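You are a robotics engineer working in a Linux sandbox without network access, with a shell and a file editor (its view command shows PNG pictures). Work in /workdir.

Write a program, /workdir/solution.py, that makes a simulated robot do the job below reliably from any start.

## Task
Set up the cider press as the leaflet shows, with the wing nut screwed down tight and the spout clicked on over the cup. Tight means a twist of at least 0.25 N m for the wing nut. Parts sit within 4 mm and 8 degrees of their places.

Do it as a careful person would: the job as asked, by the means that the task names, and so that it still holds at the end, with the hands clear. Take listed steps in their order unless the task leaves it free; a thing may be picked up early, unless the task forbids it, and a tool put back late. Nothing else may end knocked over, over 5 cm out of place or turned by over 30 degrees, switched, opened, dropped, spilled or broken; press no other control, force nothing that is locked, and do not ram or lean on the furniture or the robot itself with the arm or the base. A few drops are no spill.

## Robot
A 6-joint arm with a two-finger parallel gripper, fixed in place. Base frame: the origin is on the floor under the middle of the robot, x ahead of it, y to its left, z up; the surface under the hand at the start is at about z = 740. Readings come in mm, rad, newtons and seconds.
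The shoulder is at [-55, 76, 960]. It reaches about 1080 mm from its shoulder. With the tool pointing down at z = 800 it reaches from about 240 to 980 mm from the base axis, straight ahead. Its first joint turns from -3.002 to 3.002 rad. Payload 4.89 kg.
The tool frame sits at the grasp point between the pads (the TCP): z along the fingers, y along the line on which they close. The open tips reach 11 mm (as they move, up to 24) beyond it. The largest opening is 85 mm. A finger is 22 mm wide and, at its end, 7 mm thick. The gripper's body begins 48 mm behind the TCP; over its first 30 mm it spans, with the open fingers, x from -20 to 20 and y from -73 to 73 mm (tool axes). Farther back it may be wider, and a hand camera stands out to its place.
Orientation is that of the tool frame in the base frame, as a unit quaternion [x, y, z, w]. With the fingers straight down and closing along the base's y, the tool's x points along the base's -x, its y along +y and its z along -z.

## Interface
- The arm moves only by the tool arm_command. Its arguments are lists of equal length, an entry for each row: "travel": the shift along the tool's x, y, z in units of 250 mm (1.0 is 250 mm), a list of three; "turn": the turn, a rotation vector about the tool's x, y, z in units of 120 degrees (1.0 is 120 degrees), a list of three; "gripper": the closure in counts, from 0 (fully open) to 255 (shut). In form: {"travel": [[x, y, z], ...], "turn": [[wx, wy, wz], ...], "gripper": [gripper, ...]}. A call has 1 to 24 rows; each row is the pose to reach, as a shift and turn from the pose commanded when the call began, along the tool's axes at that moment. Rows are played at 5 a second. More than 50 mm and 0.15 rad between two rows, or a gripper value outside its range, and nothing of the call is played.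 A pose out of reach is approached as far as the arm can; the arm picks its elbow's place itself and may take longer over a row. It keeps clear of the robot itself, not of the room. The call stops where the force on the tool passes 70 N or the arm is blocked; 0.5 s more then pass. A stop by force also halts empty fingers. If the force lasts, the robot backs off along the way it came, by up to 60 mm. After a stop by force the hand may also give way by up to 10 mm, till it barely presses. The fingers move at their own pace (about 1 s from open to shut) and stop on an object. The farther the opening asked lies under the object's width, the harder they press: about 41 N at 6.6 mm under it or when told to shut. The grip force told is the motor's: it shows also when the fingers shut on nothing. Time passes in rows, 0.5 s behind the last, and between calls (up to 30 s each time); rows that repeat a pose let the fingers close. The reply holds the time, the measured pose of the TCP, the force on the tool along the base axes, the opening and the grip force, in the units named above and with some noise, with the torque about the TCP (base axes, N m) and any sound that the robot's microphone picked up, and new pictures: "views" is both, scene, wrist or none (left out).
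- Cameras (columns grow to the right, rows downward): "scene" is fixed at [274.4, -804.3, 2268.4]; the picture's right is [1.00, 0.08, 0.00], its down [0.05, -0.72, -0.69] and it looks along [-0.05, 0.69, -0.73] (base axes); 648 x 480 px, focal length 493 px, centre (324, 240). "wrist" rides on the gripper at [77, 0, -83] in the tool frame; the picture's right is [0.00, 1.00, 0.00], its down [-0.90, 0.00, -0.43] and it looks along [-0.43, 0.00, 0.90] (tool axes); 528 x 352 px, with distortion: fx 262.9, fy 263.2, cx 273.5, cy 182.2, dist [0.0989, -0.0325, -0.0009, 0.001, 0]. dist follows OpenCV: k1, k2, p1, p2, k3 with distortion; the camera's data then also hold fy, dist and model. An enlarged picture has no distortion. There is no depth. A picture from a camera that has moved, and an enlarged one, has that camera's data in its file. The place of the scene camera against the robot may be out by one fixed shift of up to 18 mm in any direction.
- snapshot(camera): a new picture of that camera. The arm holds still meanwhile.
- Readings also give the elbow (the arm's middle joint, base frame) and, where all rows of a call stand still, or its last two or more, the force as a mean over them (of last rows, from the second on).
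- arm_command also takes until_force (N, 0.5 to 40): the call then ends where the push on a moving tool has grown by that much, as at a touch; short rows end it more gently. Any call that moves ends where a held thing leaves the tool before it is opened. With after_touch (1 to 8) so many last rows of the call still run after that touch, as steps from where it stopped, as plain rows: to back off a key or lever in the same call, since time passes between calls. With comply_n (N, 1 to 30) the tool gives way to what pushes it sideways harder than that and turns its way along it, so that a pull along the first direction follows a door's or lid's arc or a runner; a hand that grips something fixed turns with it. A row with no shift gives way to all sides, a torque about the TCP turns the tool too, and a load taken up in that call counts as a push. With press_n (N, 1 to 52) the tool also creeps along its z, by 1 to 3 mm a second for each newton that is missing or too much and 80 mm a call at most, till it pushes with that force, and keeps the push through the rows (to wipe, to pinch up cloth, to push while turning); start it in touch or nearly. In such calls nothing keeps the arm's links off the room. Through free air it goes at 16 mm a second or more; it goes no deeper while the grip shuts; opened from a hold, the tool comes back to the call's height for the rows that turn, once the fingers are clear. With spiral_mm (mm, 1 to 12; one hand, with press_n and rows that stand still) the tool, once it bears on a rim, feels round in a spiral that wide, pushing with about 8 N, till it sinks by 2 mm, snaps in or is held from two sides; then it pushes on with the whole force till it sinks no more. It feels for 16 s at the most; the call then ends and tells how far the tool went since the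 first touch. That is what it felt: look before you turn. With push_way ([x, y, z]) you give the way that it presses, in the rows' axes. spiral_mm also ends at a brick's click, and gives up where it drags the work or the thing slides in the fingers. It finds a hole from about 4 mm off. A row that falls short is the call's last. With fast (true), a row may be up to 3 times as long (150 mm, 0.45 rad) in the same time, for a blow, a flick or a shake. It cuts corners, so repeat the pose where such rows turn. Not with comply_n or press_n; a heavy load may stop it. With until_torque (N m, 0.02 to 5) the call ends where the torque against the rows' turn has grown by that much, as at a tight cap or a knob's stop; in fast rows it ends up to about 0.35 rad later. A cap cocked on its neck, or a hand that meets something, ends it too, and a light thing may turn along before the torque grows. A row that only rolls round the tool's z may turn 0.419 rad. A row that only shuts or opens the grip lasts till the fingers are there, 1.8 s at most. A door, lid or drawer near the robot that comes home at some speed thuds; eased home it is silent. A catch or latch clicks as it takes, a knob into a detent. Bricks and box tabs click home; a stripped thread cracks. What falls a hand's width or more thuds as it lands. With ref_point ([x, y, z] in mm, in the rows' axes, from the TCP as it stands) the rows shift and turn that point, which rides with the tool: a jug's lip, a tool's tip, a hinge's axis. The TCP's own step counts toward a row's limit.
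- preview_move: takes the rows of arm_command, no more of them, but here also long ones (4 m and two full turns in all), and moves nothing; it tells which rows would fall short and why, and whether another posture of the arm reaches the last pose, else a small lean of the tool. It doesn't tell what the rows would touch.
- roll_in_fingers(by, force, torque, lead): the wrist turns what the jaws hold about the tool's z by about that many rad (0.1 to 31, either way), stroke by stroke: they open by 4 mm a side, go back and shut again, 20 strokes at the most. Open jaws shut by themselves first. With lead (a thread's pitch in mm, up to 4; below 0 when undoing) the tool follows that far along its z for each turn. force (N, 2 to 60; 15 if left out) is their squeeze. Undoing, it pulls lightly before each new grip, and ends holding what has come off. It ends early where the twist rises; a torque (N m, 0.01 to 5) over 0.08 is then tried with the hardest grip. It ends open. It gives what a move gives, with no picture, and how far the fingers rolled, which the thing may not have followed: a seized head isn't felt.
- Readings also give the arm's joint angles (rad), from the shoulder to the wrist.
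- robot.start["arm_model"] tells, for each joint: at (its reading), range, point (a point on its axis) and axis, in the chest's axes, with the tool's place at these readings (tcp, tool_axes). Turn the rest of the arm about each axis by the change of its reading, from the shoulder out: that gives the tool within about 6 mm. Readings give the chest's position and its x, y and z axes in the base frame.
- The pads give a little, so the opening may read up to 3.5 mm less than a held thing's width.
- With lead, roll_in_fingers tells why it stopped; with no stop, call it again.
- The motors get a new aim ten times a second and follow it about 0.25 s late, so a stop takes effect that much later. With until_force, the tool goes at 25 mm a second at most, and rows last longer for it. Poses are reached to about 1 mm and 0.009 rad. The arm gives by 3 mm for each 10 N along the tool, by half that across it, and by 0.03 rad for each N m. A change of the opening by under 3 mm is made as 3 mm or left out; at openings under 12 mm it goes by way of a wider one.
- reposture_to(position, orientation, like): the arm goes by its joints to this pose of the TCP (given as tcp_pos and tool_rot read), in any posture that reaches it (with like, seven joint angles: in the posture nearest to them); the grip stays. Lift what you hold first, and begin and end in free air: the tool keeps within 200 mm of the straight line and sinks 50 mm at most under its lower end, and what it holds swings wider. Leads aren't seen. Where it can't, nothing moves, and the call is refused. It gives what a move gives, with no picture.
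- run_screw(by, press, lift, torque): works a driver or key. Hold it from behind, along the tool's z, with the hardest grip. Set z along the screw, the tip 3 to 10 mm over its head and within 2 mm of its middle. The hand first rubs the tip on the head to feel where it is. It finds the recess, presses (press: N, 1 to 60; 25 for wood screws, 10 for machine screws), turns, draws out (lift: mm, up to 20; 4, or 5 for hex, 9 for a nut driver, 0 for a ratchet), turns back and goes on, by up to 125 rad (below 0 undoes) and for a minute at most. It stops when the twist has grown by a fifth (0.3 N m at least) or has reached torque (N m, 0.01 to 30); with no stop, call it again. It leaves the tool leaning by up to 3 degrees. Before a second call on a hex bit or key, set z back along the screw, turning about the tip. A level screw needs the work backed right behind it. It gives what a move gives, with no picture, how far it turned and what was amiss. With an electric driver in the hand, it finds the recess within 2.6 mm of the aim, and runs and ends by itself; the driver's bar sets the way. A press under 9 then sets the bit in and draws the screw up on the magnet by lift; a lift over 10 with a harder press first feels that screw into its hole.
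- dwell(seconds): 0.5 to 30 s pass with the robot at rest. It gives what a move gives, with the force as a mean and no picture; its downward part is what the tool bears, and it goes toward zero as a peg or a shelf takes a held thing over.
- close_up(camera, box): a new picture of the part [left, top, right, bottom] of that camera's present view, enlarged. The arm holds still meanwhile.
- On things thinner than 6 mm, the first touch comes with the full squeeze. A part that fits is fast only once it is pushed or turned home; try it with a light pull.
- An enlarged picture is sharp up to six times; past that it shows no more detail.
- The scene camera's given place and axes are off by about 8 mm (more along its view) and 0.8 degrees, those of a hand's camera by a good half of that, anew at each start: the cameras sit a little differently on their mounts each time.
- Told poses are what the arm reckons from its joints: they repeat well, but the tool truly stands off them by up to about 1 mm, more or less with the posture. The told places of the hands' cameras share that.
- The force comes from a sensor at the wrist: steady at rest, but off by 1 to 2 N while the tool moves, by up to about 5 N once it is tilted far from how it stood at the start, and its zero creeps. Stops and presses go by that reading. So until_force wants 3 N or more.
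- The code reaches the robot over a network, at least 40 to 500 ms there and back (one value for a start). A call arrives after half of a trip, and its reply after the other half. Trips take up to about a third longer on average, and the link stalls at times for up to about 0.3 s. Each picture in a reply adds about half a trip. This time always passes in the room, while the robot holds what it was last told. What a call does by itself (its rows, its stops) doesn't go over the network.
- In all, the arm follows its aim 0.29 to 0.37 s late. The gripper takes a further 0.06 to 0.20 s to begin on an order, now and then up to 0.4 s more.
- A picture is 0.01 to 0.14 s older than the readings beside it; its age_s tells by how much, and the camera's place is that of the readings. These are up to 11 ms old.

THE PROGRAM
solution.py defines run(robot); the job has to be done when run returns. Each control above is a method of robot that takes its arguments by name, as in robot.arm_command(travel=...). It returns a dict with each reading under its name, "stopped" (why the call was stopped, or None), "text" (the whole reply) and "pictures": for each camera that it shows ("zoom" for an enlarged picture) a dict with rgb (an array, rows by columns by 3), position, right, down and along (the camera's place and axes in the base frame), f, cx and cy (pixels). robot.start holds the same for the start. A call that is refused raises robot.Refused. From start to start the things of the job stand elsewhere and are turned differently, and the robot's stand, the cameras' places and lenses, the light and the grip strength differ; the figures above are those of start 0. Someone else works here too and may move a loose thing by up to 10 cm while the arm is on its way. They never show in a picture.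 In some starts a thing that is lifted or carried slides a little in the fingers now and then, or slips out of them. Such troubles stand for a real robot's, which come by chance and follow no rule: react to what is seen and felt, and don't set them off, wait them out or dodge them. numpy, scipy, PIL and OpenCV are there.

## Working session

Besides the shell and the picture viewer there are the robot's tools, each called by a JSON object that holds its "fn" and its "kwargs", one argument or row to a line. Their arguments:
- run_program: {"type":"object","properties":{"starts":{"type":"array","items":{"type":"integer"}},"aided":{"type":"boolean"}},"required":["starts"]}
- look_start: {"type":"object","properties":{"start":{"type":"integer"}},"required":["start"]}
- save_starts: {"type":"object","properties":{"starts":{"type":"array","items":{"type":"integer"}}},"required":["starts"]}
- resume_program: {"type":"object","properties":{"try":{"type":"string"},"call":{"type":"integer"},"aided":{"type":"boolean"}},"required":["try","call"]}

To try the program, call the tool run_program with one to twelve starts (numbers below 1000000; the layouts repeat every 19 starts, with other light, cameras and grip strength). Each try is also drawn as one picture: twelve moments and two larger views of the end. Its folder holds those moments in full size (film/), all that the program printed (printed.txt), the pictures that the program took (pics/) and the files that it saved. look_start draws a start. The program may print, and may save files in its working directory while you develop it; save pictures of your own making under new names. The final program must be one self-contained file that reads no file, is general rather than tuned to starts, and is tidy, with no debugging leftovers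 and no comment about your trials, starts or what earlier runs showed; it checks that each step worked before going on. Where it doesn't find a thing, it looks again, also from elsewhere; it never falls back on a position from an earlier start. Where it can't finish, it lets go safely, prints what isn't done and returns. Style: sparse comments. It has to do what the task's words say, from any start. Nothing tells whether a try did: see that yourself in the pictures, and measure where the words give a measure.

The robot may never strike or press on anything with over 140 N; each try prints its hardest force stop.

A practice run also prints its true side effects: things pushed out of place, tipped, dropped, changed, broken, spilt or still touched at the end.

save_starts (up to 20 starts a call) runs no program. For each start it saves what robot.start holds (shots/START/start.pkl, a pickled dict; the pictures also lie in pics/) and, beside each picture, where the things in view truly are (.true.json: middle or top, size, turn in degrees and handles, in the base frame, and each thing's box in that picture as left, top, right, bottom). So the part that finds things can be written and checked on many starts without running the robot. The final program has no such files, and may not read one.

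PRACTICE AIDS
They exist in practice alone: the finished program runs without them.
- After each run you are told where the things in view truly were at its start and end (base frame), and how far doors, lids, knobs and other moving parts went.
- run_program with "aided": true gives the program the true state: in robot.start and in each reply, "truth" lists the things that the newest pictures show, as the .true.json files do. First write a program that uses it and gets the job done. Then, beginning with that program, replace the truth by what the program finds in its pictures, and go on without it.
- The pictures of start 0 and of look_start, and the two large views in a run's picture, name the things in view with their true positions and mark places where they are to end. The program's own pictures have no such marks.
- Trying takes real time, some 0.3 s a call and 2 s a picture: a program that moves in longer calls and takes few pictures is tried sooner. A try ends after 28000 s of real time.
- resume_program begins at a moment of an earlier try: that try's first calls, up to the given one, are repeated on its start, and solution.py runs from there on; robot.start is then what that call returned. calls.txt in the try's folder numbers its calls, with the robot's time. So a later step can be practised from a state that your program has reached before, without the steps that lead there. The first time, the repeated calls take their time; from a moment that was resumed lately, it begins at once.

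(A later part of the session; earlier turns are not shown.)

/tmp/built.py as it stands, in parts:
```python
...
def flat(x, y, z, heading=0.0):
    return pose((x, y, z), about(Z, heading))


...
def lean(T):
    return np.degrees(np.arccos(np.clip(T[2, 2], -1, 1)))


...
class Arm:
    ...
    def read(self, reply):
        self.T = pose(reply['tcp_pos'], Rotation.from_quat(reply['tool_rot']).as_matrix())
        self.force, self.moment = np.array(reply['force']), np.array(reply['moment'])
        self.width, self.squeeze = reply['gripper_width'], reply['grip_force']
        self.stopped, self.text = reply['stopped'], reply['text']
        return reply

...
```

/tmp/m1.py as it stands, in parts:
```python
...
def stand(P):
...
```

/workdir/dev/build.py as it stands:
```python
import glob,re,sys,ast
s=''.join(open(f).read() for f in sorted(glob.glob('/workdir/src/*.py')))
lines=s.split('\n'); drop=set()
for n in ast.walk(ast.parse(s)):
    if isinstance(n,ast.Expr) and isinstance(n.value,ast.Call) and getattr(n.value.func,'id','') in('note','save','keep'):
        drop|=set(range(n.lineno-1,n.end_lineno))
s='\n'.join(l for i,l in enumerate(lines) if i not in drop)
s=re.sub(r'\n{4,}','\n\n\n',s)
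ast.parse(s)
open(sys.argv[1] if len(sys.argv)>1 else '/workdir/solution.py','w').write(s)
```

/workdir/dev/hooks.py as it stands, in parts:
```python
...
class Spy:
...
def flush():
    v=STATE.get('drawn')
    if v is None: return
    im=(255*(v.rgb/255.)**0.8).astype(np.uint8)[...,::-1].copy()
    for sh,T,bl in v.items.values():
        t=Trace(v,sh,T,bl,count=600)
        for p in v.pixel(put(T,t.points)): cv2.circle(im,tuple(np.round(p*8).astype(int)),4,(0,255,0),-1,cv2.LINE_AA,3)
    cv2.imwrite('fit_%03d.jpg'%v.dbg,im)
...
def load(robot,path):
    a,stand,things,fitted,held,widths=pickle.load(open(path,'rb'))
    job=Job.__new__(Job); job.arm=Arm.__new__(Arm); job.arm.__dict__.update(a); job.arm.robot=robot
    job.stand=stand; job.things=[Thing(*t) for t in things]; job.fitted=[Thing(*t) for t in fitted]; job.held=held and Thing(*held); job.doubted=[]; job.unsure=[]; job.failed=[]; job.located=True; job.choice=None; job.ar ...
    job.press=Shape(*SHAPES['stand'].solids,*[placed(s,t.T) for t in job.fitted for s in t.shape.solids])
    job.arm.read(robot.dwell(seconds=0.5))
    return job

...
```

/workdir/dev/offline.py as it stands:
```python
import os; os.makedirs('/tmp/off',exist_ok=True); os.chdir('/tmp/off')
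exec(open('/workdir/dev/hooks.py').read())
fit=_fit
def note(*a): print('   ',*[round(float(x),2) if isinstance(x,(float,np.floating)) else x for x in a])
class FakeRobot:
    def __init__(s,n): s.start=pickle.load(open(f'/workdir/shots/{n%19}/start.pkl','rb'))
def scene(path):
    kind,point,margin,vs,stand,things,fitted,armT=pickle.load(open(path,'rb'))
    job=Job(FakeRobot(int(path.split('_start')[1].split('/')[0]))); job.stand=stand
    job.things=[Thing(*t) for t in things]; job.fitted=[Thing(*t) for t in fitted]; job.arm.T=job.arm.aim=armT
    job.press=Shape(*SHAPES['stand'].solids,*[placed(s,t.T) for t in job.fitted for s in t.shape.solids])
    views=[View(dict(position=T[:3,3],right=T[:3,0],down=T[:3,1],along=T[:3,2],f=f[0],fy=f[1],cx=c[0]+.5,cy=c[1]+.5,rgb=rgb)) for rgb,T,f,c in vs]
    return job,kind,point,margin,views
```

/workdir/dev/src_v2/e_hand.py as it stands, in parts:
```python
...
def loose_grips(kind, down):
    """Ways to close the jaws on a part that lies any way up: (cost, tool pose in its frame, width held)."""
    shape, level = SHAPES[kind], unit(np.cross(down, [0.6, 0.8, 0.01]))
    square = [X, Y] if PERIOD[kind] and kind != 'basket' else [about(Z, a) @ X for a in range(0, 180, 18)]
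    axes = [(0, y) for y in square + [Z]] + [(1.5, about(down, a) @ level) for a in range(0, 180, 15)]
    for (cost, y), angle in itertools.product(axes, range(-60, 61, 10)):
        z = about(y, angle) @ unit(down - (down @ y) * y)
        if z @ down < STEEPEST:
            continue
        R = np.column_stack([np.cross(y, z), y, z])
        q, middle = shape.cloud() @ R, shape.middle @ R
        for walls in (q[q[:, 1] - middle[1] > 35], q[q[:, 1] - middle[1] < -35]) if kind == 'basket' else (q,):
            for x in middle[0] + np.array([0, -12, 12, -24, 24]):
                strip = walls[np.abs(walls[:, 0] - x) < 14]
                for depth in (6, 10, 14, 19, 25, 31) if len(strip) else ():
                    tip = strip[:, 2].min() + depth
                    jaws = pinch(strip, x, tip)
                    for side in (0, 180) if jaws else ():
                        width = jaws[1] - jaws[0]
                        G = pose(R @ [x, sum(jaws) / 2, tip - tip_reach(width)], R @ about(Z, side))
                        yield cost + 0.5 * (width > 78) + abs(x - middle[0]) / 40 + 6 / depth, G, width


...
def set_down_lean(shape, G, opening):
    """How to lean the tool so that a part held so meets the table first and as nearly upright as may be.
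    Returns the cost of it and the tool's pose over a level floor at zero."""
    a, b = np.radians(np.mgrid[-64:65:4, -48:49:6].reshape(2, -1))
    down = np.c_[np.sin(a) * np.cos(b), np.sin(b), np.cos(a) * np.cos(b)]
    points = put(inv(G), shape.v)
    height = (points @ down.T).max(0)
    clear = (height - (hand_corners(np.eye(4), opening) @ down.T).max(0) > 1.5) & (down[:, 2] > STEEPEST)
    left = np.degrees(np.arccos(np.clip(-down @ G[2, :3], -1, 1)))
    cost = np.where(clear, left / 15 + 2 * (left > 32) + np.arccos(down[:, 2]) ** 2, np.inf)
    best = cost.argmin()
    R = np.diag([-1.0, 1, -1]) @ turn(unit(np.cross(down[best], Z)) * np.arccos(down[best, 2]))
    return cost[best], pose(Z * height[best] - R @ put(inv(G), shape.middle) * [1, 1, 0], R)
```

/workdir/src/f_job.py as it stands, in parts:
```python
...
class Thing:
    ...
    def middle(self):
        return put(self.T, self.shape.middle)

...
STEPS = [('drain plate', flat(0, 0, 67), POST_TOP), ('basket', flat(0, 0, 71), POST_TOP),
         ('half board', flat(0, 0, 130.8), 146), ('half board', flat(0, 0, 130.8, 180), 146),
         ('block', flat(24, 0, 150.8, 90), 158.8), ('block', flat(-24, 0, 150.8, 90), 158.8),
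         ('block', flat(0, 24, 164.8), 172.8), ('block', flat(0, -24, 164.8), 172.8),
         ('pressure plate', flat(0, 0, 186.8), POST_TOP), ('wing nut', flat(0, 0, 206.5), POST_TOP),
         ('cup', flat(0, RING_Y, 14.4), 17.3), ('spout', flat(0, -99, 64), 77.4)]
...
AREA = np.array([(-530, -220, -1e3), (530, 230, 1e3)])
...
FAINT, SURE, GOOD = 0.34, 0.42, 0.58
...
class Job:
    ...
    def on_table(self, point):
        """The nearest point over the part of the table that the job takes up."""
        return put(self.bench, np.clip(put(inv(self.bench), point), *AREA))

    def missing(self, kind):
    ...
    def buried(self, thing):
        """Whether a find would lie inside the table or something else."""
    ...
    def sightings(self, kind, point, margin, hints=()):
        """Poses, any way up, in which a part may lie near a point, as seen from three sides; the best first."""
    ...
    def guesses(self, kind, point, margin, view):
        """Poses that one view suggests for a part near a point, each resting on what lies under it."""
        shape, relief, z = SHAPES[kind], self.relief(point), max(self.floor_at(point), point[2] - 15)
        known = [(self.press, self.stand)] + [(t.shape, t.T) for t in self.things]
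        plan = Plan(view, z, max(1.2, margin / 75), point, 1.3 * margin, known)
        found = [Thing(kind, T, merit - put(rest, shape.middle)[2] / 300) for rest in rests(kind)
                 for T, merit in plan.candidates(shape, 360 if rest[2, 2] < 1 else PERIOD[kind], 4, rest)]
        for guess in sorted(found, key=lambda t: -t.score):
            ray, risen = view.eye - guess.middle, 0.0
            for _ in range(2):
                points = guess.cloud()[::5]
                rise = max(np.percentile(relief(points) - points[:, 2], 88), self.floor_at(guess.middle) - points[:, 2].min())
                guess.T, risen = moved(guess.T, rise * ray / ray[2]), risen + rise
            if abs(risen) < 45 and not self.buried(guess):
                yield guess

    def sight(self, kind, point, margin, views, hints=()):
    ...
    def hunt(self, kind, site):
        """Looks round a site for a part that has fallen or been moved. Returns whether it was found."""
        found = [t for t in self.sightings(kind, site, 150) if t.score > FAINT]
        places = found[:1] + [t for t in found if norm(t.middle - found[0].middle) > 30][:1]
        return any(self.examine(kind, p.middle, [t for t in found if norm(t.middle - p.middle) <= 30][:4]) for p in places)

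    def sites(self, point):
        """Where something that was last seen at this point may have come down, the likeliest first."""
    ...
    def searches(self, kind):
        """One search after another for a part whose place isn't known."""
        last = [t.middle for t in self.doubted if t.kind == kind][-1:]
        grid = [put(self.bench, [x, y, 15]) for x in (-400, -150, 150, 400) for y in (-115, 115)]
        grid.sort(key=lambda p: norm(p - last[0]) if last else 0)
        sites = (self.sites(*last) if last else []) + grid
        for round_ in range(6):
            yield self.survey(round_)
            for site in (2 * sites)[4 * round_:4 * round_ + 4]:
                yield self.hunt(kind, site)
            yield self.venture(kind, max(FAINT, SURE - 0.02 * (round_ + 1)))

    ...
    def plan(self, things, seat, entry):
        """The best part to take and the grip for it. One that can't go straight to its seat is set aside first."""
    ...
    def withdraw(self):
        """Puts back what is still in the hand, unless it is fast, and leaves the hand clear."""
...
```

```bash
cd /workdir; ls runs/036_start3 | head -80; grep -v '^lower\|^stand\|^held\|^off\|^refit\|^found' runs/036_start3/notes.txt | cut -c1-220 | tail -70
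```

```text
calls.txt
exam_024.jpg
exam_080.jpg
exam_102.jpg
exam_110.jpg
exam_115.jpg
exam_150.jpg
exam_177.jpg
film
film.png
fit_002.jpg
fit_003.jpg
fit_004.jpg
fit_005.jpg
fit_006.jpg
fit_007.jpg
fit_011.jpg
fit_012.jpg
fit_013.jpg
fit_014.jpg
fit_015.jpg
fit_016.jpg
fit_017.jpg
fit_018.jpg
fit_021.jpg
fit_024.jpg
fit_025.jpg
fit_026.jpg
fit_029.jpg
fit_036.jpg
fit_039.jpg
fit_042.jpg
fit_045.jpg
fit_049.jpg
fit_052.jpg
fit_055.jpg
fit_058.jpg
fit_061.jpg
fit_065.jpg
fit_068.jpg
fit_071.jpg
fit_074.jpg
fit_077.jpg
fit_080.jpg
fit_081.jpg
fit_082.jpg
fit_083.jpg
fit_084.jpg
fit_085.jpg
fit_086.jpg
fit_087.jpg
fit_088.jpg
fit_089.jpg
fit_090.jpg
fit_091.jpg
fit_092.jpg
fit_093.jpg
fit_094.jpg
fit_095.jpg
fit_096.jpg
fit_099.jpg
fit_102.jpg
fit_103.jpg
fit_104.jpg
fit_107.jpg
fit_110.jpg
fit_111.jpg
fit_112.jpg
fit_115.jpg
fit_116.jpg
fit_117.jpg
fit_118.jpg
fit_119.jpg
fit_120.jpg
fit_121.jpg
fit_122.jpg
fit_123.jpg
fit_124.jpg
fit_125.jpg
fit_126.jpg
[714 p170] twist 144.0 0.06 [-0.31 -0.4   0.04] [-1.1  1.   0. ] [ 0.01 -0.34  0.04] 73.5 False
[715 p170] twist 160.0 0.07 [-0.3  -0.41  0.02] [0.4 1.6 0.1] [ 0.01 -0.5   0.05] 73.5 False
[716 p170] twist 176.0 0.07 [-0.11 -0.42  0.1 ] [0.9 1.6 0.2] [-0.25  0.08  0.06] 73.5 False
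[717 p170] twist 180.0 0.14 [-0.01 -0.42  0.12] [-3.   0.8  1.5] [-0.15 -0.35  0.12] 73.5 False
[720 p171] nut [-0.2   0.55  0.69] 0.34 0.86
[723 p171] regrip 73.5 [-1.6  1.1  0.3] [-0.24 -0.17  0.12]
[724 p171] twist 4.0 0.14 [-0.14 -0.07  0.14] [-3.7  0.6  0.1] [-0.24  0.07  0.14] 73.5 False
[725 p171] twist 8.0 0.16 [-0.14 -0.07  0.16] [-7.1  0.1  0.8] [-0.16 -0.47  0.16] 73.5 False
[726 p171] twist 12.0 0.21 [-0.14 -0.07  0.18] [-6.9 -0.4  1.5] [-0.21  0.07  0.21] 73.5 False
[727 p171] twist 16.0 0.25 [-0.14 -0.17  0.1 ] [-6.5  0.   1.6] [-0.21 -0.11  0.25] 73.5 False
[728 p171] twist 20.0 0.33 [-0.13 -0.16  0.12] [-6.5 -0.2  0.7] [-0.23  0.06  0.33] 73.5 False
[729 p171] twist 24.0 0.37 [-0.13 -0.16  0.14] [-5.7  0.3  0.7] [-0.14  0.33  0.37] 73.5 False
[730 p171] twist 28.0 0.46 [-0.13 -0.16  0.16] [-7.8  0.   1.5] [-0.29 -0.22  0.46] 73.5 False
[733 p172] nut [-0.59  0.34  0.94] 0.38 0.82
[738 p173] seated wing nut [-0.99 -0.22  1.22] [ 0.59 -0.73 -0.19] 0.77
[738 p173] CHECKPOINT s10
[739 p173] plan cup -0.2
[742 p174] refit cup 0.12 0.12 5.19 -1.6 [ 2.67 -5.8  -0.01]
[748 p177] sightings cup 56.13 (-160, 63, 27, 4, 0.69) (-159, 63, 30, 165, 0.48) (-159, 60, 28, 173, 0.38) (-160, 67, 30, 62, 0.29) (-215, 62, 36, 76, 0.2)
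[748 p177] EXAMINED cup [-161.   63.   27.] 4 0.69
[749 p177] plan cup -0.17
[752 p178] refit cup 0.43 0.68 4.32 2.89 [-1.36 -2.23 -0.94]
[752 p178] plan cup -0.2
[755 p179] refit cup 0.47 0.82 4.02 2.61 [ 0.03 -1.53 -2.27]
[755 p179] refit cup 0.43 0.69 3.98 2.57 [-0.47 -1.97 -1.5 ]
[760 p179] gripped 54.2 23.4 [-0.7  1.4  1.3] [-0.19 -0.5   0.23]
[761 p179] lifted 53.9 22.6 [-0.9  1.2 -0.8] [-0.19 -0.12 -0.04]
[764 p180] held [0.26 0.27 0.15] [0.03 0.31 0.03] [0.77 0.77 0.76]
[765 p181] stand [-0.39  1.83  0.06] 0.22 0.68
[765 p181] off [0.71 1.08 0.2 ] [ 0.33 -0.16  0.21]
[767 p181] lower 5.9 [0.3  0.36 6.1 ] [-0.5  0.2  0. ] False
[768 p181] lower 3 [0.4  0.46 2.6 ] [-0.1  0.1  0.3] False
[769 p181] lower -3 [0.8  0.36 0.6 ] [-0.3 -0.4  0.9] True
[774 p182] seated cup [ 0.14 -0.09  1.38] [ 0.33 -0.16  0.  ] 0.65
[774 p182] CHECKPOINT s11
[775 p182] plan spout 0.64
[778 p183] refit spout 0.61 0.74 6.27 2.06 [-0.06 -0.36  0.31]
[778 p183] plan spout 0.62
[781 p184] refit spout 0.8 0.79 0.48 0.57 [ 0.16  0.75 -1.82]
[781 p184] refit spout 0.69 0.7 0.7 0.39 [ 0.07 -0.06  0.  ]
[786 p184] gripped 28.0 23.9 [-1.7  1.4  0.7] [ 0.72  0.07 -0.23]
[787 p184] lifted 28.0 23.7 [-1.7  1.  -0.6] [-0.17 -0.22  0.03]
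[791 p185] held [ 0.81  0.24 -0.19] [-0.18  0.5  -0.58] [0.78 0.79 0.79]
[792 p186] stand [-0.25 -0.03  0.21] -0.01 0.5
[792 p186] off [-0.87 -0.36 -0.93] [ 0.16  0.88 -0.48]
[794 p186] lower 16.4 [ 0.45 -0.43 16.01] [-0.2  0.2 -0.2] False
[795 p186] lower 5.4 [ 0.35 -0.53 14.01] [0.  0.  0.8] True
[796 p186] aside [ 0.35 -0.63 13.91] [-1.3 -0.1  4.2]
[798 p187] held [ 0.21  0.05 -0.34] [-0.43  0.09 -0.15] [0.77 0.77 0.77]
[799 p188] stand [-0.09 -0.12  0.24] 0.03 0.48
[799 p188] off [-0.27 -0.4  -0.57] [0.29 0.57 0.03]
[801 p188] lower 16.4 [-0.23 -0.7  16.47] [0.1 0.6 0.4] False
[802 p188] lower 5.4 [-0.03 -0.7   5.57] [0.1 0.6 0.4] False
[803 p188] lower 4 [-0.13  0.6   3.57] [0.1 0.4 0.3] False
[804 p188] lower -3 [0.27 0.5  1.37] [0.3 0.1 1.2] True
[806 p188] back [0.6 0.  0.2]
[807 p188] back [ 0.1  0.1 -0.3]
[808 p188] back [-0.8  0.1 -0.4]
[809 p188] back [-2.8 -1.9  0.1]
[811 p188] push [-0.01 -0.29 -0.51] [-0.8 -0.1  1.9] False
[812 p188] push [-0.11 -0.39 -0.61] [-0.9  0.5  4.1] False
[813 p188] push [-0.01 -0.39 -0.71] [-1.3  0.3  5.9] False
[814 p188] push [-0.01 -0.39 -0.91] [-1.6  0.2  7.6] False
[815 p188] push [-0.01 -0.29 -0.91] [-2.7  0.  10.5] False
[816 p188] push [-0.01 -0.29 -1.01] [-3.3 -0.3 12.4] False
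[817 p188] push [-0.01 -0.29 -1.01] [-2.9 -0.4 12.4] False
[818 p188] push [-0.01 -0.39 -1.11] [-3.9 -0.5 14.6] False
[819 p188] push [-0.41 -0.19 -1.91] [-4.7  1.1 15.9] True
[825 p189] seated spout [0.03 0.41 1.62] [-0.65  2.36 -0.06] 0.75
[825 p189] CHECKPOINT s12
```

```bash
cd /workdir; grep -v '\] lower\|\] stand\|\] held\|\] off\|\] found' runs/036_start3/notes.txt | cut -c1-220 | sed -n 1,80p; cat dev/drops.py
```

```text
[3 p2] spot stand [776.35 275.71 741.09] -44.65 0.67
[5 p3] calibration view 0.64
[8 p4] calibration view 0.66
[11 p5] calibration view 0.63
[13 p6] calibration view 0.66
[17 p7] calibration view 0.65
[17 p7] mount [-5.15 -1.42  2.49] [-0.3  -0.06  0.05] [779.07 270.93 740.44] -44.74 [0.63 0.61 0.62 0.63 0.63]
[26 p11] lugs [ 18 -12 -22 -13 -10 -11  -8  -9 -14  -3]
[26 p11] lugs [-15  -4  -1 -10 -18 -31 -25 -15 -17 -29]
[26 p11] lugs [-28 -30 -34 -33 -21 -28 -32 -20 -30 -18]
[26 p11] lugs [-22 -25 -31 -25 -35 -44 -24 -30 -13 -13]
[26 p11] lugs [-28 -24 -26 -33 -22 -30 -27 -32 -26 -25]
[27 p11] plan drain plate -0.11
[30 p12] refit cup 0.62 0.63 0.92 -0.21 [-0.82  0.11 -0.34]
[30 p12] refit drain plate 0.67 0.73 0.9 0.19 [-1.5  -0.72 -0.38]
[30 p12] plan drain plate -0.17
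[33 p13] refit drain plate 0.62 0.5 1.76 0.6 [0.1  0.66 0.21]
[33 p13] refit drain plate 0.59 0.59 0.25 0.39 [ 0.13 -0.21  0.04]
[38 p13] gripped 22.0 24.4 [ 0.9 -0.3  1.3] [ 0.07  0.43 -0.12]
[39 p13] lifted 22.0 23.6 [ 1.  -0.2 -0.9] [-0.02  0.14  0.05]
[54 p16] seated drain plate [ 0.08 -0.51  0.93] [ 0.56 -0.52 -0.  ] 0.77
[54 p16] CHECKPOINT s1
[55 p16] plan basket 0.87
[58 p17] refit basket 0.61 0.61 0.17 -0.47 [-0.53 -1.07 -0.82]
[58 p17] lugs [ 21 -16 -13  -4  -2  -4  -6 -15  -9 -18]
[58 p17] plan basket 0.87
[61 p18] refit basket 0.52 0.51 0.18 -0.0 [-0.46  0.1   0.46]
[61 p18] lugs [ 18 -20 -16 -14 -12 -15 -19 -21 -15 -20]
[61 p18] refit basket 0.51 0.52 0.36 -0.11 [ 0.12 -0.19 -0.1 ]
[61 p18] lugs [ 23 -34 -24 -19 -13 -21 -25 -33 -23 -37]
[66 p18] gripped 15.0 23.9 [ 1.5 -0.2  2.5] [-0.2   0.33 -0.05]
[67 p18] SLIP basket [-331.   11.   83.]
[70 p18] CHECKPOINT slip70
[77 p21] lugs [ 92  -7 -30 -32 -34 -21 -31 -19 -29  -7 -33 -26 -25 -29 -37 -36 -29 -25 -28 -24]
[77 p21] sightings basket 150 (-315, 11, 43, 0, 0.59) (-310, 17, 47, 165, 0.32) (-311, -10, 63, 144, 0.21) (-428, -55, 66, 81, 0.16)
[84 p24] lugs [120 -38 -63 -49 -52 -51 -52 -51 -50 -53 -47 -29 -41 -36 -43 -49 -48 -40 -44 -46]
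[84 p24] sightings basket 103.96 (-315, 11, 42, 0, 0.57) (-315, 11, 42, 0, 0.53) (-296, 14, 44, 171, 0.19) (-306, -8, 79, 137, 0.17)
[84 p24] EXAMINED basket [-315.   12.   43.] 0 0.57
[85 p24] plan basket 1.01
[89 p25] refit basket 0.62 0.61 0.16 -0.58 [-0.47 -0.75  0.33]
[89 p25] lugs [ 22 -22 -20  -6   1 -10  -7 -16 -11 -16]
[89 p25] plan basket 0.87
[92 p26] refit basket 0.52 0.52 0.21 -0.26 [-0.5  -0.15  0.25]
[92 p26] lugs [ 14 -19 -18 -15 -12 -16 -19 -21 -12 -13]
[92 p26] refit basket 0.53 0.54 0.26 -0.38 [ 0.31  0.1  -0.11]
[92 p26] lugs [ 28 -44 -35 -19  -7 -27 -23 -37 -27 -33]
[97 p26] gripped 15.0 24.0 [0.9 0.3 1.6] [ 0.09  0.41 -0.54]
[98 p26] lifted 15.0 23.5 [ 0.8  0.  -4.8] [-0.22 -0.03  0.05]
[99 p26] SLIP basket [-315.   11.  286.]
[102 p26] CHECKPOINT slip102
[109 p29] lugs [-12 -26 -31 -32 -21 -33 -30 -34 -19 -17 -35 -35 -39 -49 -47 -46 -40 -43 -37 -40]
[109 p29] sightings basket 150 (-421, -51, 67, 91, 0.18) (-424, -20, 61, 89, 0.15) (-424, -26, 71, 93, 0.14) (-426, -25, 65, 84, 0.13) (-380, -13, 66, 91, 0.1) (-378, -18, 59, 84, 0.1)
[126 p36] lugs [-13 -30 -36 -36 -25 -34 -34 -31 -22 -20 -31 -41 -40 -50 -46 -50 -40 -46 -36 -42]
[126 p36] sightings basket 150 (-421, -45, 67, 92, 0.18) (-424, -40, 61, 88, 0.16) (-425, -22, 59, 91, 0.15) (-423, -53, 67, 93, 0.13) (-377, -15, 72, 90, 0.11) (-390, -38, 72, 94, 0.11)
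[134 p39] lugs [-11 -32 -42 -35 -26 -29 -27 -27 -25 -23 -30 -37 -36 -50 -55 -37 -54 -61 -58 -47]
[134 p39] sightings basket 150 (-523, 104, 77, 101, 0.19) (-529, 121, 70, 95, 0.18) (-504, 91, 79, 88, 0.17) (-532, 128, 65, 87, 0.17) (-528, 143, 71, 88, 0.14) (-520, 111, 77, 88, 0.14)
[142 p42] lugs [-18 -22 -27 -13 -15 -25 -22 -19 -26 -28 -32 -48 -50 -36 -26 -16 -33 -27 -30 -38]
[142 p42] sightings basket 150 (-144, -10, 47, 167, 0.3) (-20, 104, 63, 97, 0.18) (-31, 140, 58, 89, 0.18) (-29, 96, 84, 89, 0.17) (-146, 108, 72, 90, 0.17) (-55, 138, 59, 87, 0.17)
[150 p45] lugs [-20 -24 -29 -18 -31 -27 -23 -13 -16 -11 -32 -23 -11 -12 -10 -16 -17 -19 -34 -24]
[150 p45] sightings basket 150 (-547, -97, 65, 77, 0.25) (-526, -127, 70, 87, 0.24) (-522, -127, 81, 92, 0.21) (-526, -130, 66, 93, 0.21) (-530, -127, 62, 95, 0.19)
[151 p45] VENTURE 0
[161 p49] lugs [ -8  -7  -7  -6   0   0  -4   2  -6 -11]
[168 p52] lugs [ -4 -26 -31 -38 -27 -26 -25 -27 -25 -11 -39 -49 -36 -40 -39 -36 -20 -24 -35 -51]
[168 p52] sightings basket 150 (-46, -109, 40, 178, 0.2) (-169, -111, 42, 3, 0.16) (-174, -179, 63, 84, 0.14) (-200, -181, 57, 87, 0.13)
[176 p55] lugs [-41 -43 -36 -42 -39 -33 -28 -26 -27 -46 -64 -66 -57 -46 -33 -36 -35 -51 -61 -71]
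[176 p55] sightings basket 150 (168, 174, 56, 91, 0.16) (186, 135, 69, 114, 0.13) (194, 158, 66, 110, 0.12) (188, 143, 64, 100, 0.13) (198, 176, 74, 87, 0.12) (263, 138, 58, 93, 0.11)
[183 p58] lugs [-22 -42 -48 -48 -38 -42 -38 -34 -20 -39 -21 -26 -10 -23 -27 -30 -23 -20 -28 -25]
[183 p58] sightings basket 150 (135, -115, 64, 82, 0.23) (197, -129, 94, 102, 0.21) (207, -117, 67, 88, 0.2) (209, -135, 73, 112, 0.19) (206, -130, 76, 112, 0.19) (211, -117, 59, 88, 0.19)
[191 p61] lugs [-31 -42 -34 -36 -47 -39 -40 -29 -32 -36 -44 -45 -49 -33 -36 -43 -51 -69 -53 -50]
[191 p61] sightings basket 150 (539, 72, 59, 88, 0.16) (535, 69, 61, 91, 0.15) (531, 67, 68, 85, 0.13) (515, 60, 70, 89, 0.12)
[192 p61] VENTURE 0
[202 p65] lugs [ -4  -4  -5 -12 -21 -15 -12   1  -7  -8]
[202 p65] lugs [ -7 -12 -15  -4  -8 -14 -15  -5  -8 -15]
[202 p65] lugs [-18  -4 -13 -20 -14 -14 -15 -21 -17 -17]
[202 p65] lugs [ -9 -13 -17  -9 -18 -10 -18  -3 -13 -11]
[202 p65] lugs [ -9  -4  -5  -6 -17 -21  -7 -13 -19 -16]
[202 p65] lugs [ -2  -5  -8 -16 -18 -19 -14 -13  -6 -12]
[202 p65] lugs [ -8 -19 -20 -19 -17  -4  -3   3  -6  -8]
[202 p65] lugs [ -4 -24 -19 -12 -10 -10 -12 -12  -7 -15]
[209 p68] lugs [-29 -34 -37 -31 -33 -25 -13  -5 -15 -28 -38 -55 -65 -47 -49 -42 -52 -54 -44 -56]
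# practice only: lets parts go on purpose, to exercise the recovery
def inject(modes,seed,chance=1.0,kinds=None):
    old=Job.line_up; done=set()
    def line_up(self,seat,entry):
        n=len(self.fitted); arm=self.arm
        rng=np.random.default_rng([seed,n,int(abs(self.arm.base[0]*7+self.stand[0,3]*3+self.stand[1,3]))//20])
        if n in done or rng.random()>chance or (kinds and self.held.kind not in kinds): return old(self,seat,entry)
        done.add(n); mode=rng.choice(list(modes))
        A=self.raised(arm.aim,POST_TOP+25); B=self.raised(self.stand@seat@inv(self.held.T),POST_TOP+25)
        if mode=='A': arm.go(arm.within_reach(moved(arm.aim,Z*rng.uniform(0,200))),free=True)
        elif mode=='B':
            rows=arm.between(A,B,20,free=True); arm.go(A,free=True); arm.play(rows[:max(1,int(len(rows)*rng.uniform(0.2,0.8)))])
        elif mode=='P':
            rows=arm.between(A,B,20,free=True); arm.go(A,free=True); arm.play(rows[:max(1,int(len(rows)*rng.uniform(0.75,1.0)))])
        elif mode=='C':
            spot=self.free_spots(self.held)[0]; best=None
            for _ in range(400):
                R=about(Z,rng.uniform(0,360))@about(unit(np.r_[rng.normal(size=2),0]),rng.uniform(40,88))@np.diag([-1.,1,-1])
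                T=self.raised(pose(spot,R),rng.uniform(15,70)+20)
                if arm.spare(T)>10 and abs(arm.roll(T))<2.5 and lean(T@self.held.T)>rng.uniform(60,110) and self.room(T,(85,),self.obstacles(None))>5: best=T; break
            if best is not None: self.travel(best)
        note('DROP',mode,self.held.kind,put(inv(self.stand)@arm.T@self.held.T,self.held.shape.middle).round())
        arm.jaws(min(85,arm.width+14)); arm.robot.dwell(seconds=1.0)
        raise Slip
    Job.line_up=line_up
```

```bash
cd /workdir; grep -v '\] lower\|\] stand\|\] held\|\] off\|\] found\|\] lugs' runs/036_start4/notes.txt | cut -c1-220 | tail -22; cat runs/036_start4/printed.txt | tail -5; grep -v '\] lower\|\] stand\|\] held\|\] off\|\] found\|\] lugs' runs/036_start0/notes.txt | cut -c1-200 | sed -n 18,50p
```

```text
[67 p18] lifted 15.2 23.5 [ 0.3 -0.8 -6.9] [-0.02 -0.21  0.05]
[69 p18] DROP P basket [-91.  -3. 286.]
[71 p18] slip basket [-91.  -3. 286.]
[74 p18] CHECKPOINT slip74
[81 p21] sightings basket 150 (-173, -54, 69, 99, 0.57) (-173, -54, 69, 99, 0.54) (-182, -54, 68, 92, 0.39) (-181, -54, 68, 86, 0.36) (-181, -47, 69, 91, 0.32) (-198, -50, 67, 106, 0.3)
[88 p24] sightings basket 103.96 (-172, -55, 69, 99, 0.58)
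[88 p24] EXAMINED basket [-173.  -55.   70.] 99 0.58
[89 p24] plan basket inf
[89 p24] PLAN ASIDE basket inf 4403 None
[89 p24] TRACE Traceback (most recent call last):
  File "/workdir/src/f_job.py", line 853, in run
    job.step(*step)
    ~~~~~~~~^^^^^^^
  File "/workdir/src/f_job.py", line 816, in step
    self.take(kind, seat, entry)
    ~~~~~~~~~^^^^^^^^^^^^^^^^^^^
  File "/workdir/src/f_job.py", line 619, in take
    choice = self.pick([t for t in things if t.examined] or things, seat, entry)
  File "/workdir/src/f_job.py", line 554, in pick
    raise Trouble(f'there is no way to grip the {things[0].kind}')
<run_path>.Trouble: there is no way to grip the basket

[88 p24] EXAMINED basket [-173.  -55.   70.] 99 0.58
[89 p24] PLAN ASIDE basket inf 4403 None
[89 p24] TRACE Traceback (most recent call last):
  File "/workdir/src/f_jo
Stopped: there is no way to grip the basket. Not done: basket, half board, half board, block, block, block, block, pressure plate, wing nut, cup, spout
[58 p17] refit basket 0.65 0.66 0.18 -0.83 [-0.95  0.64 -0.55]
[58 p17] plan basket 0.87
[61 p18] refit basket 0.55 0.57 0.28 -0.86 [ 0.17  0.47 -0.03]
[61 p18] refit basket 0.57 0.58 0.13 -0.86 [-0.08 -0.27 -0.03]
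[66 p18] gripped 15.3 40.8 [-1.1 -1.   0.2] [0.01 0.39 0.39]
[67 p18] lifted 15.3 41.1 [-0.6 -0.8 -6. ] [-0.06 -0.22  0.08]
[69 p18] DROP P basket [-71.   3. 286.]
[71 p18] slip basket [-71.   3. 286.]
[74 p18] CHECKPOINT slip74
[81 p21] sightings basket 150 (-102, -34, 85, 90, 0.23) (37, -70, 61, 95, 0.2)
[88 p24] sightings basket 150 (8, -7, 85, 15, 0.27) (-9, -10, 100, 157, 0.26) (0, -20, 105, 15, 0.24) (13, 7, 108, 6, 0.21) (-28, -46, 125, 53, 0.23) (36, -56, 116, 110, 0.21)
[95 p27] sightings basket 150 (-9, -6, 78, 23, 0.28) (1, -2, 106, 25, 0.24) (3, -18, 104, 6, 0.23) (-13, -15, 92, 173, 0.22) (-16, 3, 103, 178, 0.21) (34, 5, 121, 92, 0.2)
[112 p34] sightings basket 150 (-102, -19, 88, 105, 0.21)
[120 p37] sightings basket 150 (-3, -7, 88, 7, 0.26) (-4, -23, 106, 7, 0.24) (6, 7, 114, 171, 0.22) (-30, -24, 131, 112, 0.23) (-31, -60, 125, 61, 0.22) (37, -72, 110, 87, 0.22)
[128 p40] sightings basket 150 (0, -5, 82, 6, 0.28) (-10, -20, 91, 179, 0.23) (-17, -1, 95, 176, 0.22) (9, 10, 108, 19, 0.22) (37, -51, 117, 113, 0.22) (-12, -21, 94, 23, 0.21)
[136 p43] sightings basket 150 (-102, 7, 56, 90, 0.22) (-20, 132, 69, 91, 0.18) (-20, 138, 60, 95, 0.17) (-64, 129, 65, 91, 0.18) (-181, 60, 43, 173, 0.15)
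[137 p43] VENTURE 0
[153 p50] sightings basket 150 (-102, -124, 66, 87, 0.23) (-196, -182, 63, 93, 0.15) (-205, -182, 72, 94, 0.17) (-177, -194, 57, 92, 0.16) (-180, -183, 65, 94, 0.15)
[161 p53] sightings basket 150 (177, 23, 65, 101, 0.21) (178, 25, 69, 108, 0.19) (244, 26, 57, 87, 0.18) (38, 131, 66, 90, 0.16) (214, 24, 62, 87, 0.17)
[168 p56] sightings basket 150 (111, -133, 70, 89, 0.28) (136, -104, 69, 90, 0.24) (110, -126, 60, 93, 0.22) (136, -97, 68, 88, 0.23) (137, -113, 58, 88, 0.22) (108, -114, 59, 96, 0.21)
[176 p59] sightings basket 150 (-499, 90, 88, 90, 0.21) (-511, 115, 68, 86, 0.18) (-514, 94, 58, 95, 0.17) (-442, 162, 63, 89, 0.18) (-444, 164, 61, 97, 0.16) (-443, 170, 59, 85, 0.15)
[177 p59] VENTURE 0
[193 p66] sightings basket 150 (-529, -128, 57, 89, 0.22) (-277, -184, 60, 95, 0.19) (-526, -131, 65, 92, 0.19) (-524, -121, 70, 87, 0.16)
[200 p69] sightings basket 150 (537, 79, 65, 111, 0.21) (534, 85, 62, 92, 0.13) (531, 73, 65, 89, 0.12) (518, 85, 64, 93, 0.11)
[208 p72] sightings basket 150 (486, -163, 79, 89, 0.16) (487, -178, 77, 90, 0.14) (486, -144, 79, 85, 0.15) (484, -88, 82, 92, 0.12) (495, -139, 60, 96, 0.12)
[216 p75] sightings basket 150 (35, -73, 60, 98, 0.22) (-63, 14, 66, 51, 0.23)
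[217 p75] VENTURE 0
[230 p80] sightings basket 150 (11, -6, 81, 24, 0.29) (-2, -3, 87, 4, 0.25) (9, -19, 97, 8, 0.24) (17, 5, 103, 20, 0.22) (31, -32, 117, 90, 0.22) (30, -33, 119, 94, 0.22)
[238 p83] sightings basket 150 (8, 7, 81, 18, 0.28) (-5, -11, 89, 18, 0.26) (-1, -22, 101, 174, 0.24) (33, -14, 129, 91, 0.23) (37, -70, 121, 94, 0.23) (0, -19, 112, 26, 0.22)
[246 p86] sightings basket 150 (-134, 31, 62, 92, 0.24) (-136, 32, 65, 90, 0.19) (-64, 127, 63, 89, 0.18) (-75, 127, 67, 87, 0.17)
[254 p89] sightings basket 150 (-107, -119, 76, 86, 0.23) (-255, -183, 63, 89, 0.18) (-254, -183, 63, 92, 0.15) (-234, -183, 56, 89, 0.15)
[255 p89] VENTURE 0
[272 p96] sightings basket 150 (18, 123, 64, 89, 0.18) (79, 139, 62, 92, 0.17) (30, 135, 60, 93, 0.16) (194, 24, 78, 91, 0.16)
```

View /workdir/runs/036_start4/exam_024.jpg

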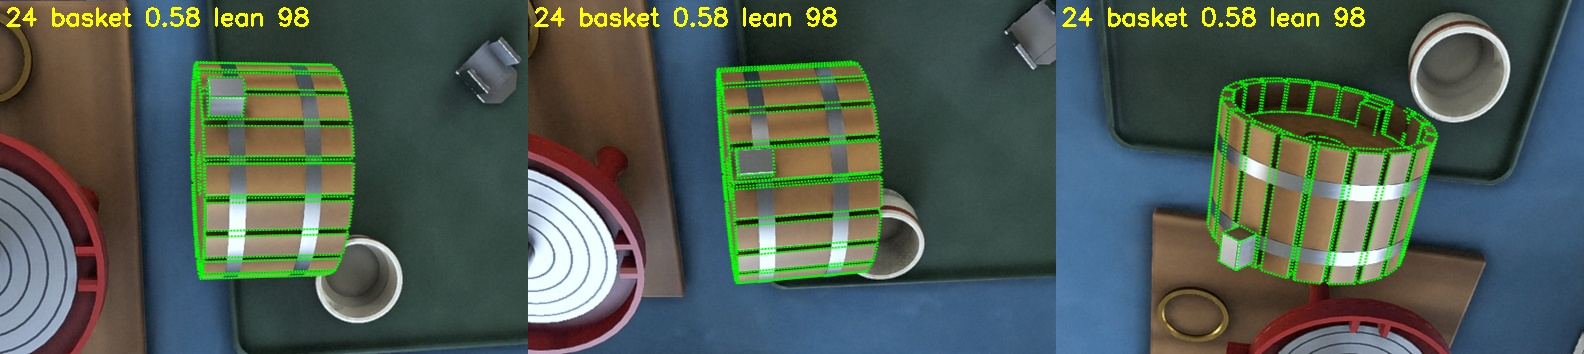

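```bash
cd /workdir; python3 - <<'E'
import re
p='src/e_hand.py'; s=open(p).read()
s=s.replace("""        for walls in (q[q[:, 1] - middle[1] > 35], q[q[:, 1] - middle[1] < -35]) if kind == 'basket' else (q,):
""","""        too_wide = kind == 'basket' and y is not Z
        for walls in (q[q[:, 1] - middle[1] > 35], q[q[:, 1] - middle[1] < -35]) if too_wide else (q,):
""")
open(p,'w').write(s)
p='src/f_job.py'; s=open(p).read()
s=s.replace("""        found = [t for t in self.sightings(kind, site, 150) if t.score > FAINT]
""","""        found = [t for t in self.sightings(kind, site, 150) if t.score > FAINT - 0.06 * (kind == 'basket')]
""")
open(p,'w').write(s)
E
cat > /tmp/t1.py <<'E'
exec(open('/workdir/dev/offline.py').read())
job,kind,point,margin,views=scene('/workdir/runs/036_start4/sight_024.pkl')
f=job.sight(kind,point,margin,views)
t=f[0]; t.examined=True; job.things.append(t)
t0=time.time()
gs=list(loose_grips(kind,-t.T[2,:3]))
print(len(gs),sum(w>70 for _,_,w in gs))
c=job.plan([t],*STEPS[1][1:])
print(time.time()-t0,c and (c.width,c.opening,lean(t.T@c.G),lean(c.aside),lean(c.aside@inv(c.G)),put(inv(job.stand),c.aside[:3,3])))
E
python3 /tmp/t1.py
```

```text
    sightings basket 103.96Traceback (most recent call last):
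  File "/tmp/t1.py", line 4, in <module>
    t=f[0]; t.examined=True; job.things.append(t)
      ~^^^
IndexError: list index out of range
```

```bash
cd /workdir; cat > /tmp/t1.py <<'E'
exec(open('/workdir/dev/offline.py').read())
job,kind,point,margin,views=scene('/workdir/runs/036_start4/sight_021.pkl')
h=job.sight(kind,point,margin,views)
job,kind,point,margin,views=scene('/workdir/runs/036_start4/sight_024.pkl')
g=list(job.guesses(kind,point,margin,views[0])); print(len(g))
f=job.sight(kind,point,margin,views,h[:3])
t=f[0]; t.examined=True; job.things.append(t)
pickle.dump(t.T,open('/tmp/basketT.pkl','wb'))
t0=time.time()
gs=list(loose_grips(kind,-t.T[2,:3]))
print(len(gs),sum(w>70 for _,_,w in gs))
c=job.plan([t],*STEPS[1][1:])
print(time.time()-t0,c and (c.width,c.opening,lean(t.T@c.G),lean(c.aside),lean(c.aside@inv(c.G)),put(inv(job.stand),c.aside[:3,3])))
E
python3 /tmp/t1.py
```

```text
    lugs [74, -31, -21, -30, -43, -38, -27, -36, -37, -26, -44, -45, -38, -42, -43, -62, -57, -47, -26, -51]
    sightings basket 150 (-173, -54, 69, 99, 0.57) (-173, -54, 69, 99, 0.54) (-182, -54, 68, 92, 0.39) (-181, -54, 68, 86, 0.36) (-181, -47, 69, 91, 0.32) (-198, -50, 67, 106, 0.3)
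0
    lugs [73, -10, -24, -46, -35, -34, -63, -45, -34, -31, -26, -38, -52, -42, -54, -52, -33, -49, -37, -16]
    sightings basket 103.96 (-172, -55, 69, 99, 0.58)
5178 682
    plan basket inf
    PLAN ASIDE basket 5.72 5119 (np.float64(75.0), 42)
10.61217713356018 (np.float64(75.0), 85, np.float64(171.13257657881599), np.float64(131.99999999999997), np.float64(42.00000000000001), array([-331.23,  -33.24,  103.44]))
```

```bash
cd /workdir; python3 - <<'E'
p='src/e_hand.py'; s=open(p).read()
s=s.replace("np.mgrid[-64:65:4, -48:49:6]","np.mgrid[-64:65:4, -60:61:6]")
open(p,'w').write(s)
p='src/f_job.py'; s=open(p).read()
s=s.replace("""        \"\"\"The nearest point over the part of the table that the job takes up.\"\"\"
        return put(self.bench, np.clip(put(inv(self.bench), point), *AREA))
""","""        \"\"\"The nearest point over the table, the leaflet with its pictures of the parts left out.\"\"\"
        q = put(inv(self.bench), point)
        beside_leaflet = abs(q[0] - 30) > 290
        return put(self.bench, np.clip(q, AREA[0], AREA[1] + 90 * Y * beside_leaflet))
""")
s=s.replace("""        sites = (self.sites(*last) if last else []) + grid
""","""        sites = (self.sites(*last) if last else []) + grid + [put(self.bench, [x, 240, 15]) for x in (-380, 420)]
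""")
s=s.replace("if abs(risen) < 45 and not self.buried(guess):","if abs(risen) < max(45, 0.75 * shape.radius) and not self.buried(guess):")
open(p,'w').write(s)
E
python3 /tmp/t1.py
cat > solution.py <<'E'
exec(open('/workdir/dev/hooks.py').read())
def run(robot):
    job=load(Spy(robot),'/workdir/runs/036_start4/slip74.pkl')
    try:
        job.doubted.append(Thing('basket',job.stand@flat(-91,-3,250)))
        any(job.hunt('basket', site) for site in job.sites(job.doubted[-1].middle))
        for step in STEPS[1:2]: job.step(*step)
        print('done'); job.withdraw()
    finally: flush()
E
```

```text
    lugs [74, -31, -21, -30, -43, -38, -27, -36, -37, -26, -44, -45, -38, -42, -43, -62, -57, -47, -26, -51]
    sightings basket 150 (-173, -54, 69, 99, 0.57) (-173, -54, 69, 99, 0.54) (-182, -54, 68, 92, 0.39) (-181, -54, 68, 86, 0.36) (-181, -47, 69, 91, 0.32) (-198, -50, 67, 106, 0.3)
236
    lugs [73, -10, -24, -46, -35, -34, -63, -45, -34, -31, -26, -38, -52, -42, -54, -52, -33, -49, -37, -16]
    sightings basket 103.96 (-172, -55, 69, 99, 0.58) (-178, -53, 65, 89, 0.37) (-180, -50, 70, 90, 0.31) (-183, -21, 79, 89, 0.24) (-183, -69, 62, 88, 0.23) (-157, -45, 77, 113, 0.23)
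5178 682
    plan basket inf
    PLAN ASIDE basket 3.31 5119 (np.float64(75.0), 30)
7.771465063095093 (np.float64(75.0), 85, np.float64(171.13257657881599), np.float64(120.00000000000001), np.float64(30.000000000000004), array([-327.39,  -37.03,   90.37]))
```

{"fn": "resume_program", "kwargs": {
  "try": "036_start4",
  "call": 74
}}

```text
start 4: the program ran to its end; ended at 388 s after 73 calls; force stops 0; side effects: none; picture: runs/037_start4/film.png
truly, at the start (base frame, mm): cider press stand middle [614.0, 317.0, 852.0], turned -45.0 degrees; drain plate middle [404.0, 413.0, 756.0], turned -41.0 degrees; apple pulp basket middle [385.0, 580.0, 783.0], turned -41.0 degrees; half board middle [818.0, 228.0, 760.0], turned -45.0 degrees; half board middle [914.0, 132.0, 760.0], turned -45.0 degrees; press block middle [689.0, 175.0, 757.0], turned -137.0 degrees; press block middle [703.0, 106.0, 757.0], turned -120.0 degrees; press block middle [817.0, -8.0, 757.0], turned 103.0 degrees; press block middle [792.0, 61.0, 757.0], turned 45.0 degrees; pressure plate middle [872.0, 45.0, 756.0], turned -45.0 degrees; cider cup middle [491.0, 504.0, 766.0], turned -41.0 degrees; wing nut middle [713.0, -34.0, 754.0], turned 4.0 degrees; painted tray middle [390.0, 503.0, 747.0], turned -41.0 degrees; painted tray middle [801.0, 115.0, 747.0], turned -45.0 degrees
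truly, at the end (base frame, mm): cider press stand middle [614.0, 317.0, 852.0], turned -45.0 degrees; apple pulp basket middle [638.0, 341.0, 849.0], turned 135.0 degrees; half board middle [818.0, 228.0, 760.0], turned -45.0 degrees; half board middle [914.0, 132.0, 760.0], turned -45.0 degrees; press block middle [689.0, 175.0, 757.0], turned -137.0 degrees; press block middle [703.0, 106.0, 757.0], turned -120.0 degrees; press block middle [817.0, -8.0, 757.0], turned 103.0 degrees; press block middle [792.0, 61.0, 757.0], turned 45.0 degrees; pressure plate middle [872.0, 45.0, 756.0], turned -45.0 degrees; cider cup middle [483.0, 519.0, 766.0], turned -47.0 degrees; wing nut middle [713.0, -34.0, 754.0], turned 4.0 degrees; juice spout middle [331.0, 490.0, 758.0], turned -180.0 degrees; cider press leaflet middle [877.0, 527.0, 873.0], turned -38.0 degrees; painted tray middle [801.0, 115.0, 747.0], turned -45.0 degrees
[14 p6] EXAMINED basket [-173.  -55.   70.] 99 0.57
[15 p6] PLAN ASIDE basket 3.31 5049 (np.float64(75.00000000000001), 30)
[19 p7] PLAN ASIDE basket 3.31 4974 (np.float64(75.00000000000001), 30)
[41 p11] EXAMINED basket [-334.  -30.   43.] 1 0.61
done
```

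```bash
cd /workdir; python3 dev/build.py solution.py; wc solution.py; python3 - <<'E'
import ast,builtins,collections,re
s=open('solution.py').read(); t=ast.parse(s)
# names defined but never loaded
defs=set(); loads=collections.Counter(); attrs=collections.Counter()
for n in ast.walk(t):
    if isinstance(n,(ast.FunctionDef,ast.ClassDef)): defs.add(n.name)
    if isinstance(n,ast.Name):
        if isinstance(n.ctx,ast.Load): loads[n.id]+=1
        else: defs.add(n.id)
    if isinstance(n,ast.arg): defs.add(n.arg)
    if isinstance(n,ast.Attribute) and isinstance(n.ctx,ast.Load): attrs[n.attr]+=1
    if isinstance(n,(ast.Import,ast.ImportFrom)):
        for a in n.names: defs.add(a.asname or a.name)
    if isinstance(n,ast.ExceptHandler) and n.name: defs.add(n.name)
print('unused',[d for d in defs if not loads[d] and not attrs[d]])
print('undefined',[l for l in loads if l not in defs and not hasattr(builtins,l)])
st={n.attr for n in ast.walk(t) if isinstance(n,ast.Attribute) and isinstance(n.ctx,ast.Store)}
print('attrs unused',[a for a in st if not attrs[a]])
for f in ast.walk(t):
    if isinstance(f,ast.FunctionDef):
        S={n.id for n in ast.walk(f) if isinstance(n,ast.Name) and isinstance(n.ctx,ast.Store)}|{a.arg for a in f.args.args}
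        L={n.id for n in ast.walk(f) if isinstance(n,ast.Name) and isinstance(n.ctx,ast.Load)}
        if S-L-{'_','self'}: print(f.name,S-L-{'_','self'})
print(max(map(len,s.split('\n'))), sum(len(l)>130 for l in s.split('\n')))
print(re.findall(r'print\(.*',s))
E
grep -n '#' solution.py
```

```text
 1739 11308 86554 solution.py
unused ['run', '_', '__init__']
undefined []
attrs unused ['rgb']
135 2
["print('The cider press is set up.')", "print(f'Stopped: {trouble}. Not done:', ', '.join(kind for kind, *_ in STEPS[len(job.fitted):]))", "print(f'The hand is not clear: {trouble}')"]
14:# ---------------------------------------------------------------- poses
86:# ---------------------------------------------------------------- shapes
210:# ---------------------------------------------------------------- the press and its parts (mm)
265:# The turn after which a thing looks the same again; 0 for round ones.
270:# ---------------------------------------------------------------- pictures
572:# ---------------------------------------------------------------- arm
575:# Leaning farther than this to the forearm's side, the hand meets the arm.
577:# Turned beyond the one angle, the upper arm may lean back by the other before it meets the robot's mast.
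758:        # The camera's told place may be shifted against the tool's; only its axes are taken as told.
769:# ---------------------------------------------------------------- hand
912:# ---------------------------------------------------------------- the job
932:# A part to take, the tool's pose in its frame, the width held, the opening, and where the tool sets it aside.
934:# The leaflet's steps: the part, its seat in the stand's frame, and the height at which it first meets something.
981:    # ------------------------------------------------------------ moving
1044:    # ------------------------------------------------------------ seeing
1306:    # ------------------------------------------------------------ taking
1519:    # ------------------------------------------------------------ seating
1612:    # ------------------------------------------------------------ the nut and the spout
1685:    # ------------------------------------------------------------ the steps
```

```bash
cd /workdir; sed -i "s|^s=re.sub(r'\\\\n{4,}'|s=s.replace('        self.rgb = rgb\\\\n','')\ns=re.sub(r'\\\\n{4,}'|" dev/build.py; cat dev/build.py | tail -5; python3 dev/build.py solution.py; grep -n 'rgb' solution.py; awk 'length>130' solution.py; cp solution.py dev/fallback3.py
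```

```text
s='\n'.join(l for i,l in enumerate(lines) if i not in drop)
s=s.replace('        self.rgb = rgb\n','')
s=re.sub(r'\n{4,}','\n\n\n',s)
ast.parse(s)
open(sys.argv[1] if len(sys.argv)>1 else '/workdir/solution.py','w').write(s)
299:        rgb = np.ascontiguousarray(picture['rgb'])
302:            rgb = cv2.undistort(rgb, K, np.array(picture['dist'], float))
303:        self.size = np.array(rgb.shape[1::-1])
304:        self.tone = np.log(cv2.GaussianBlur(rgb.astype(np.float32), (0, 0), 0.8) + 25)
        spots = [put(t.T, [x, y, TRAY_FLOOR]) for t in self.things if t.kind == 'tray' for x in (-60, 0, 60) for y in (-55, 0, 55)]
                options.append((cost + righting + np.radians(180 - lean(T)) ** 2 + self.ease(T, 45 * way_up(T)), G, width, opening, U))
```

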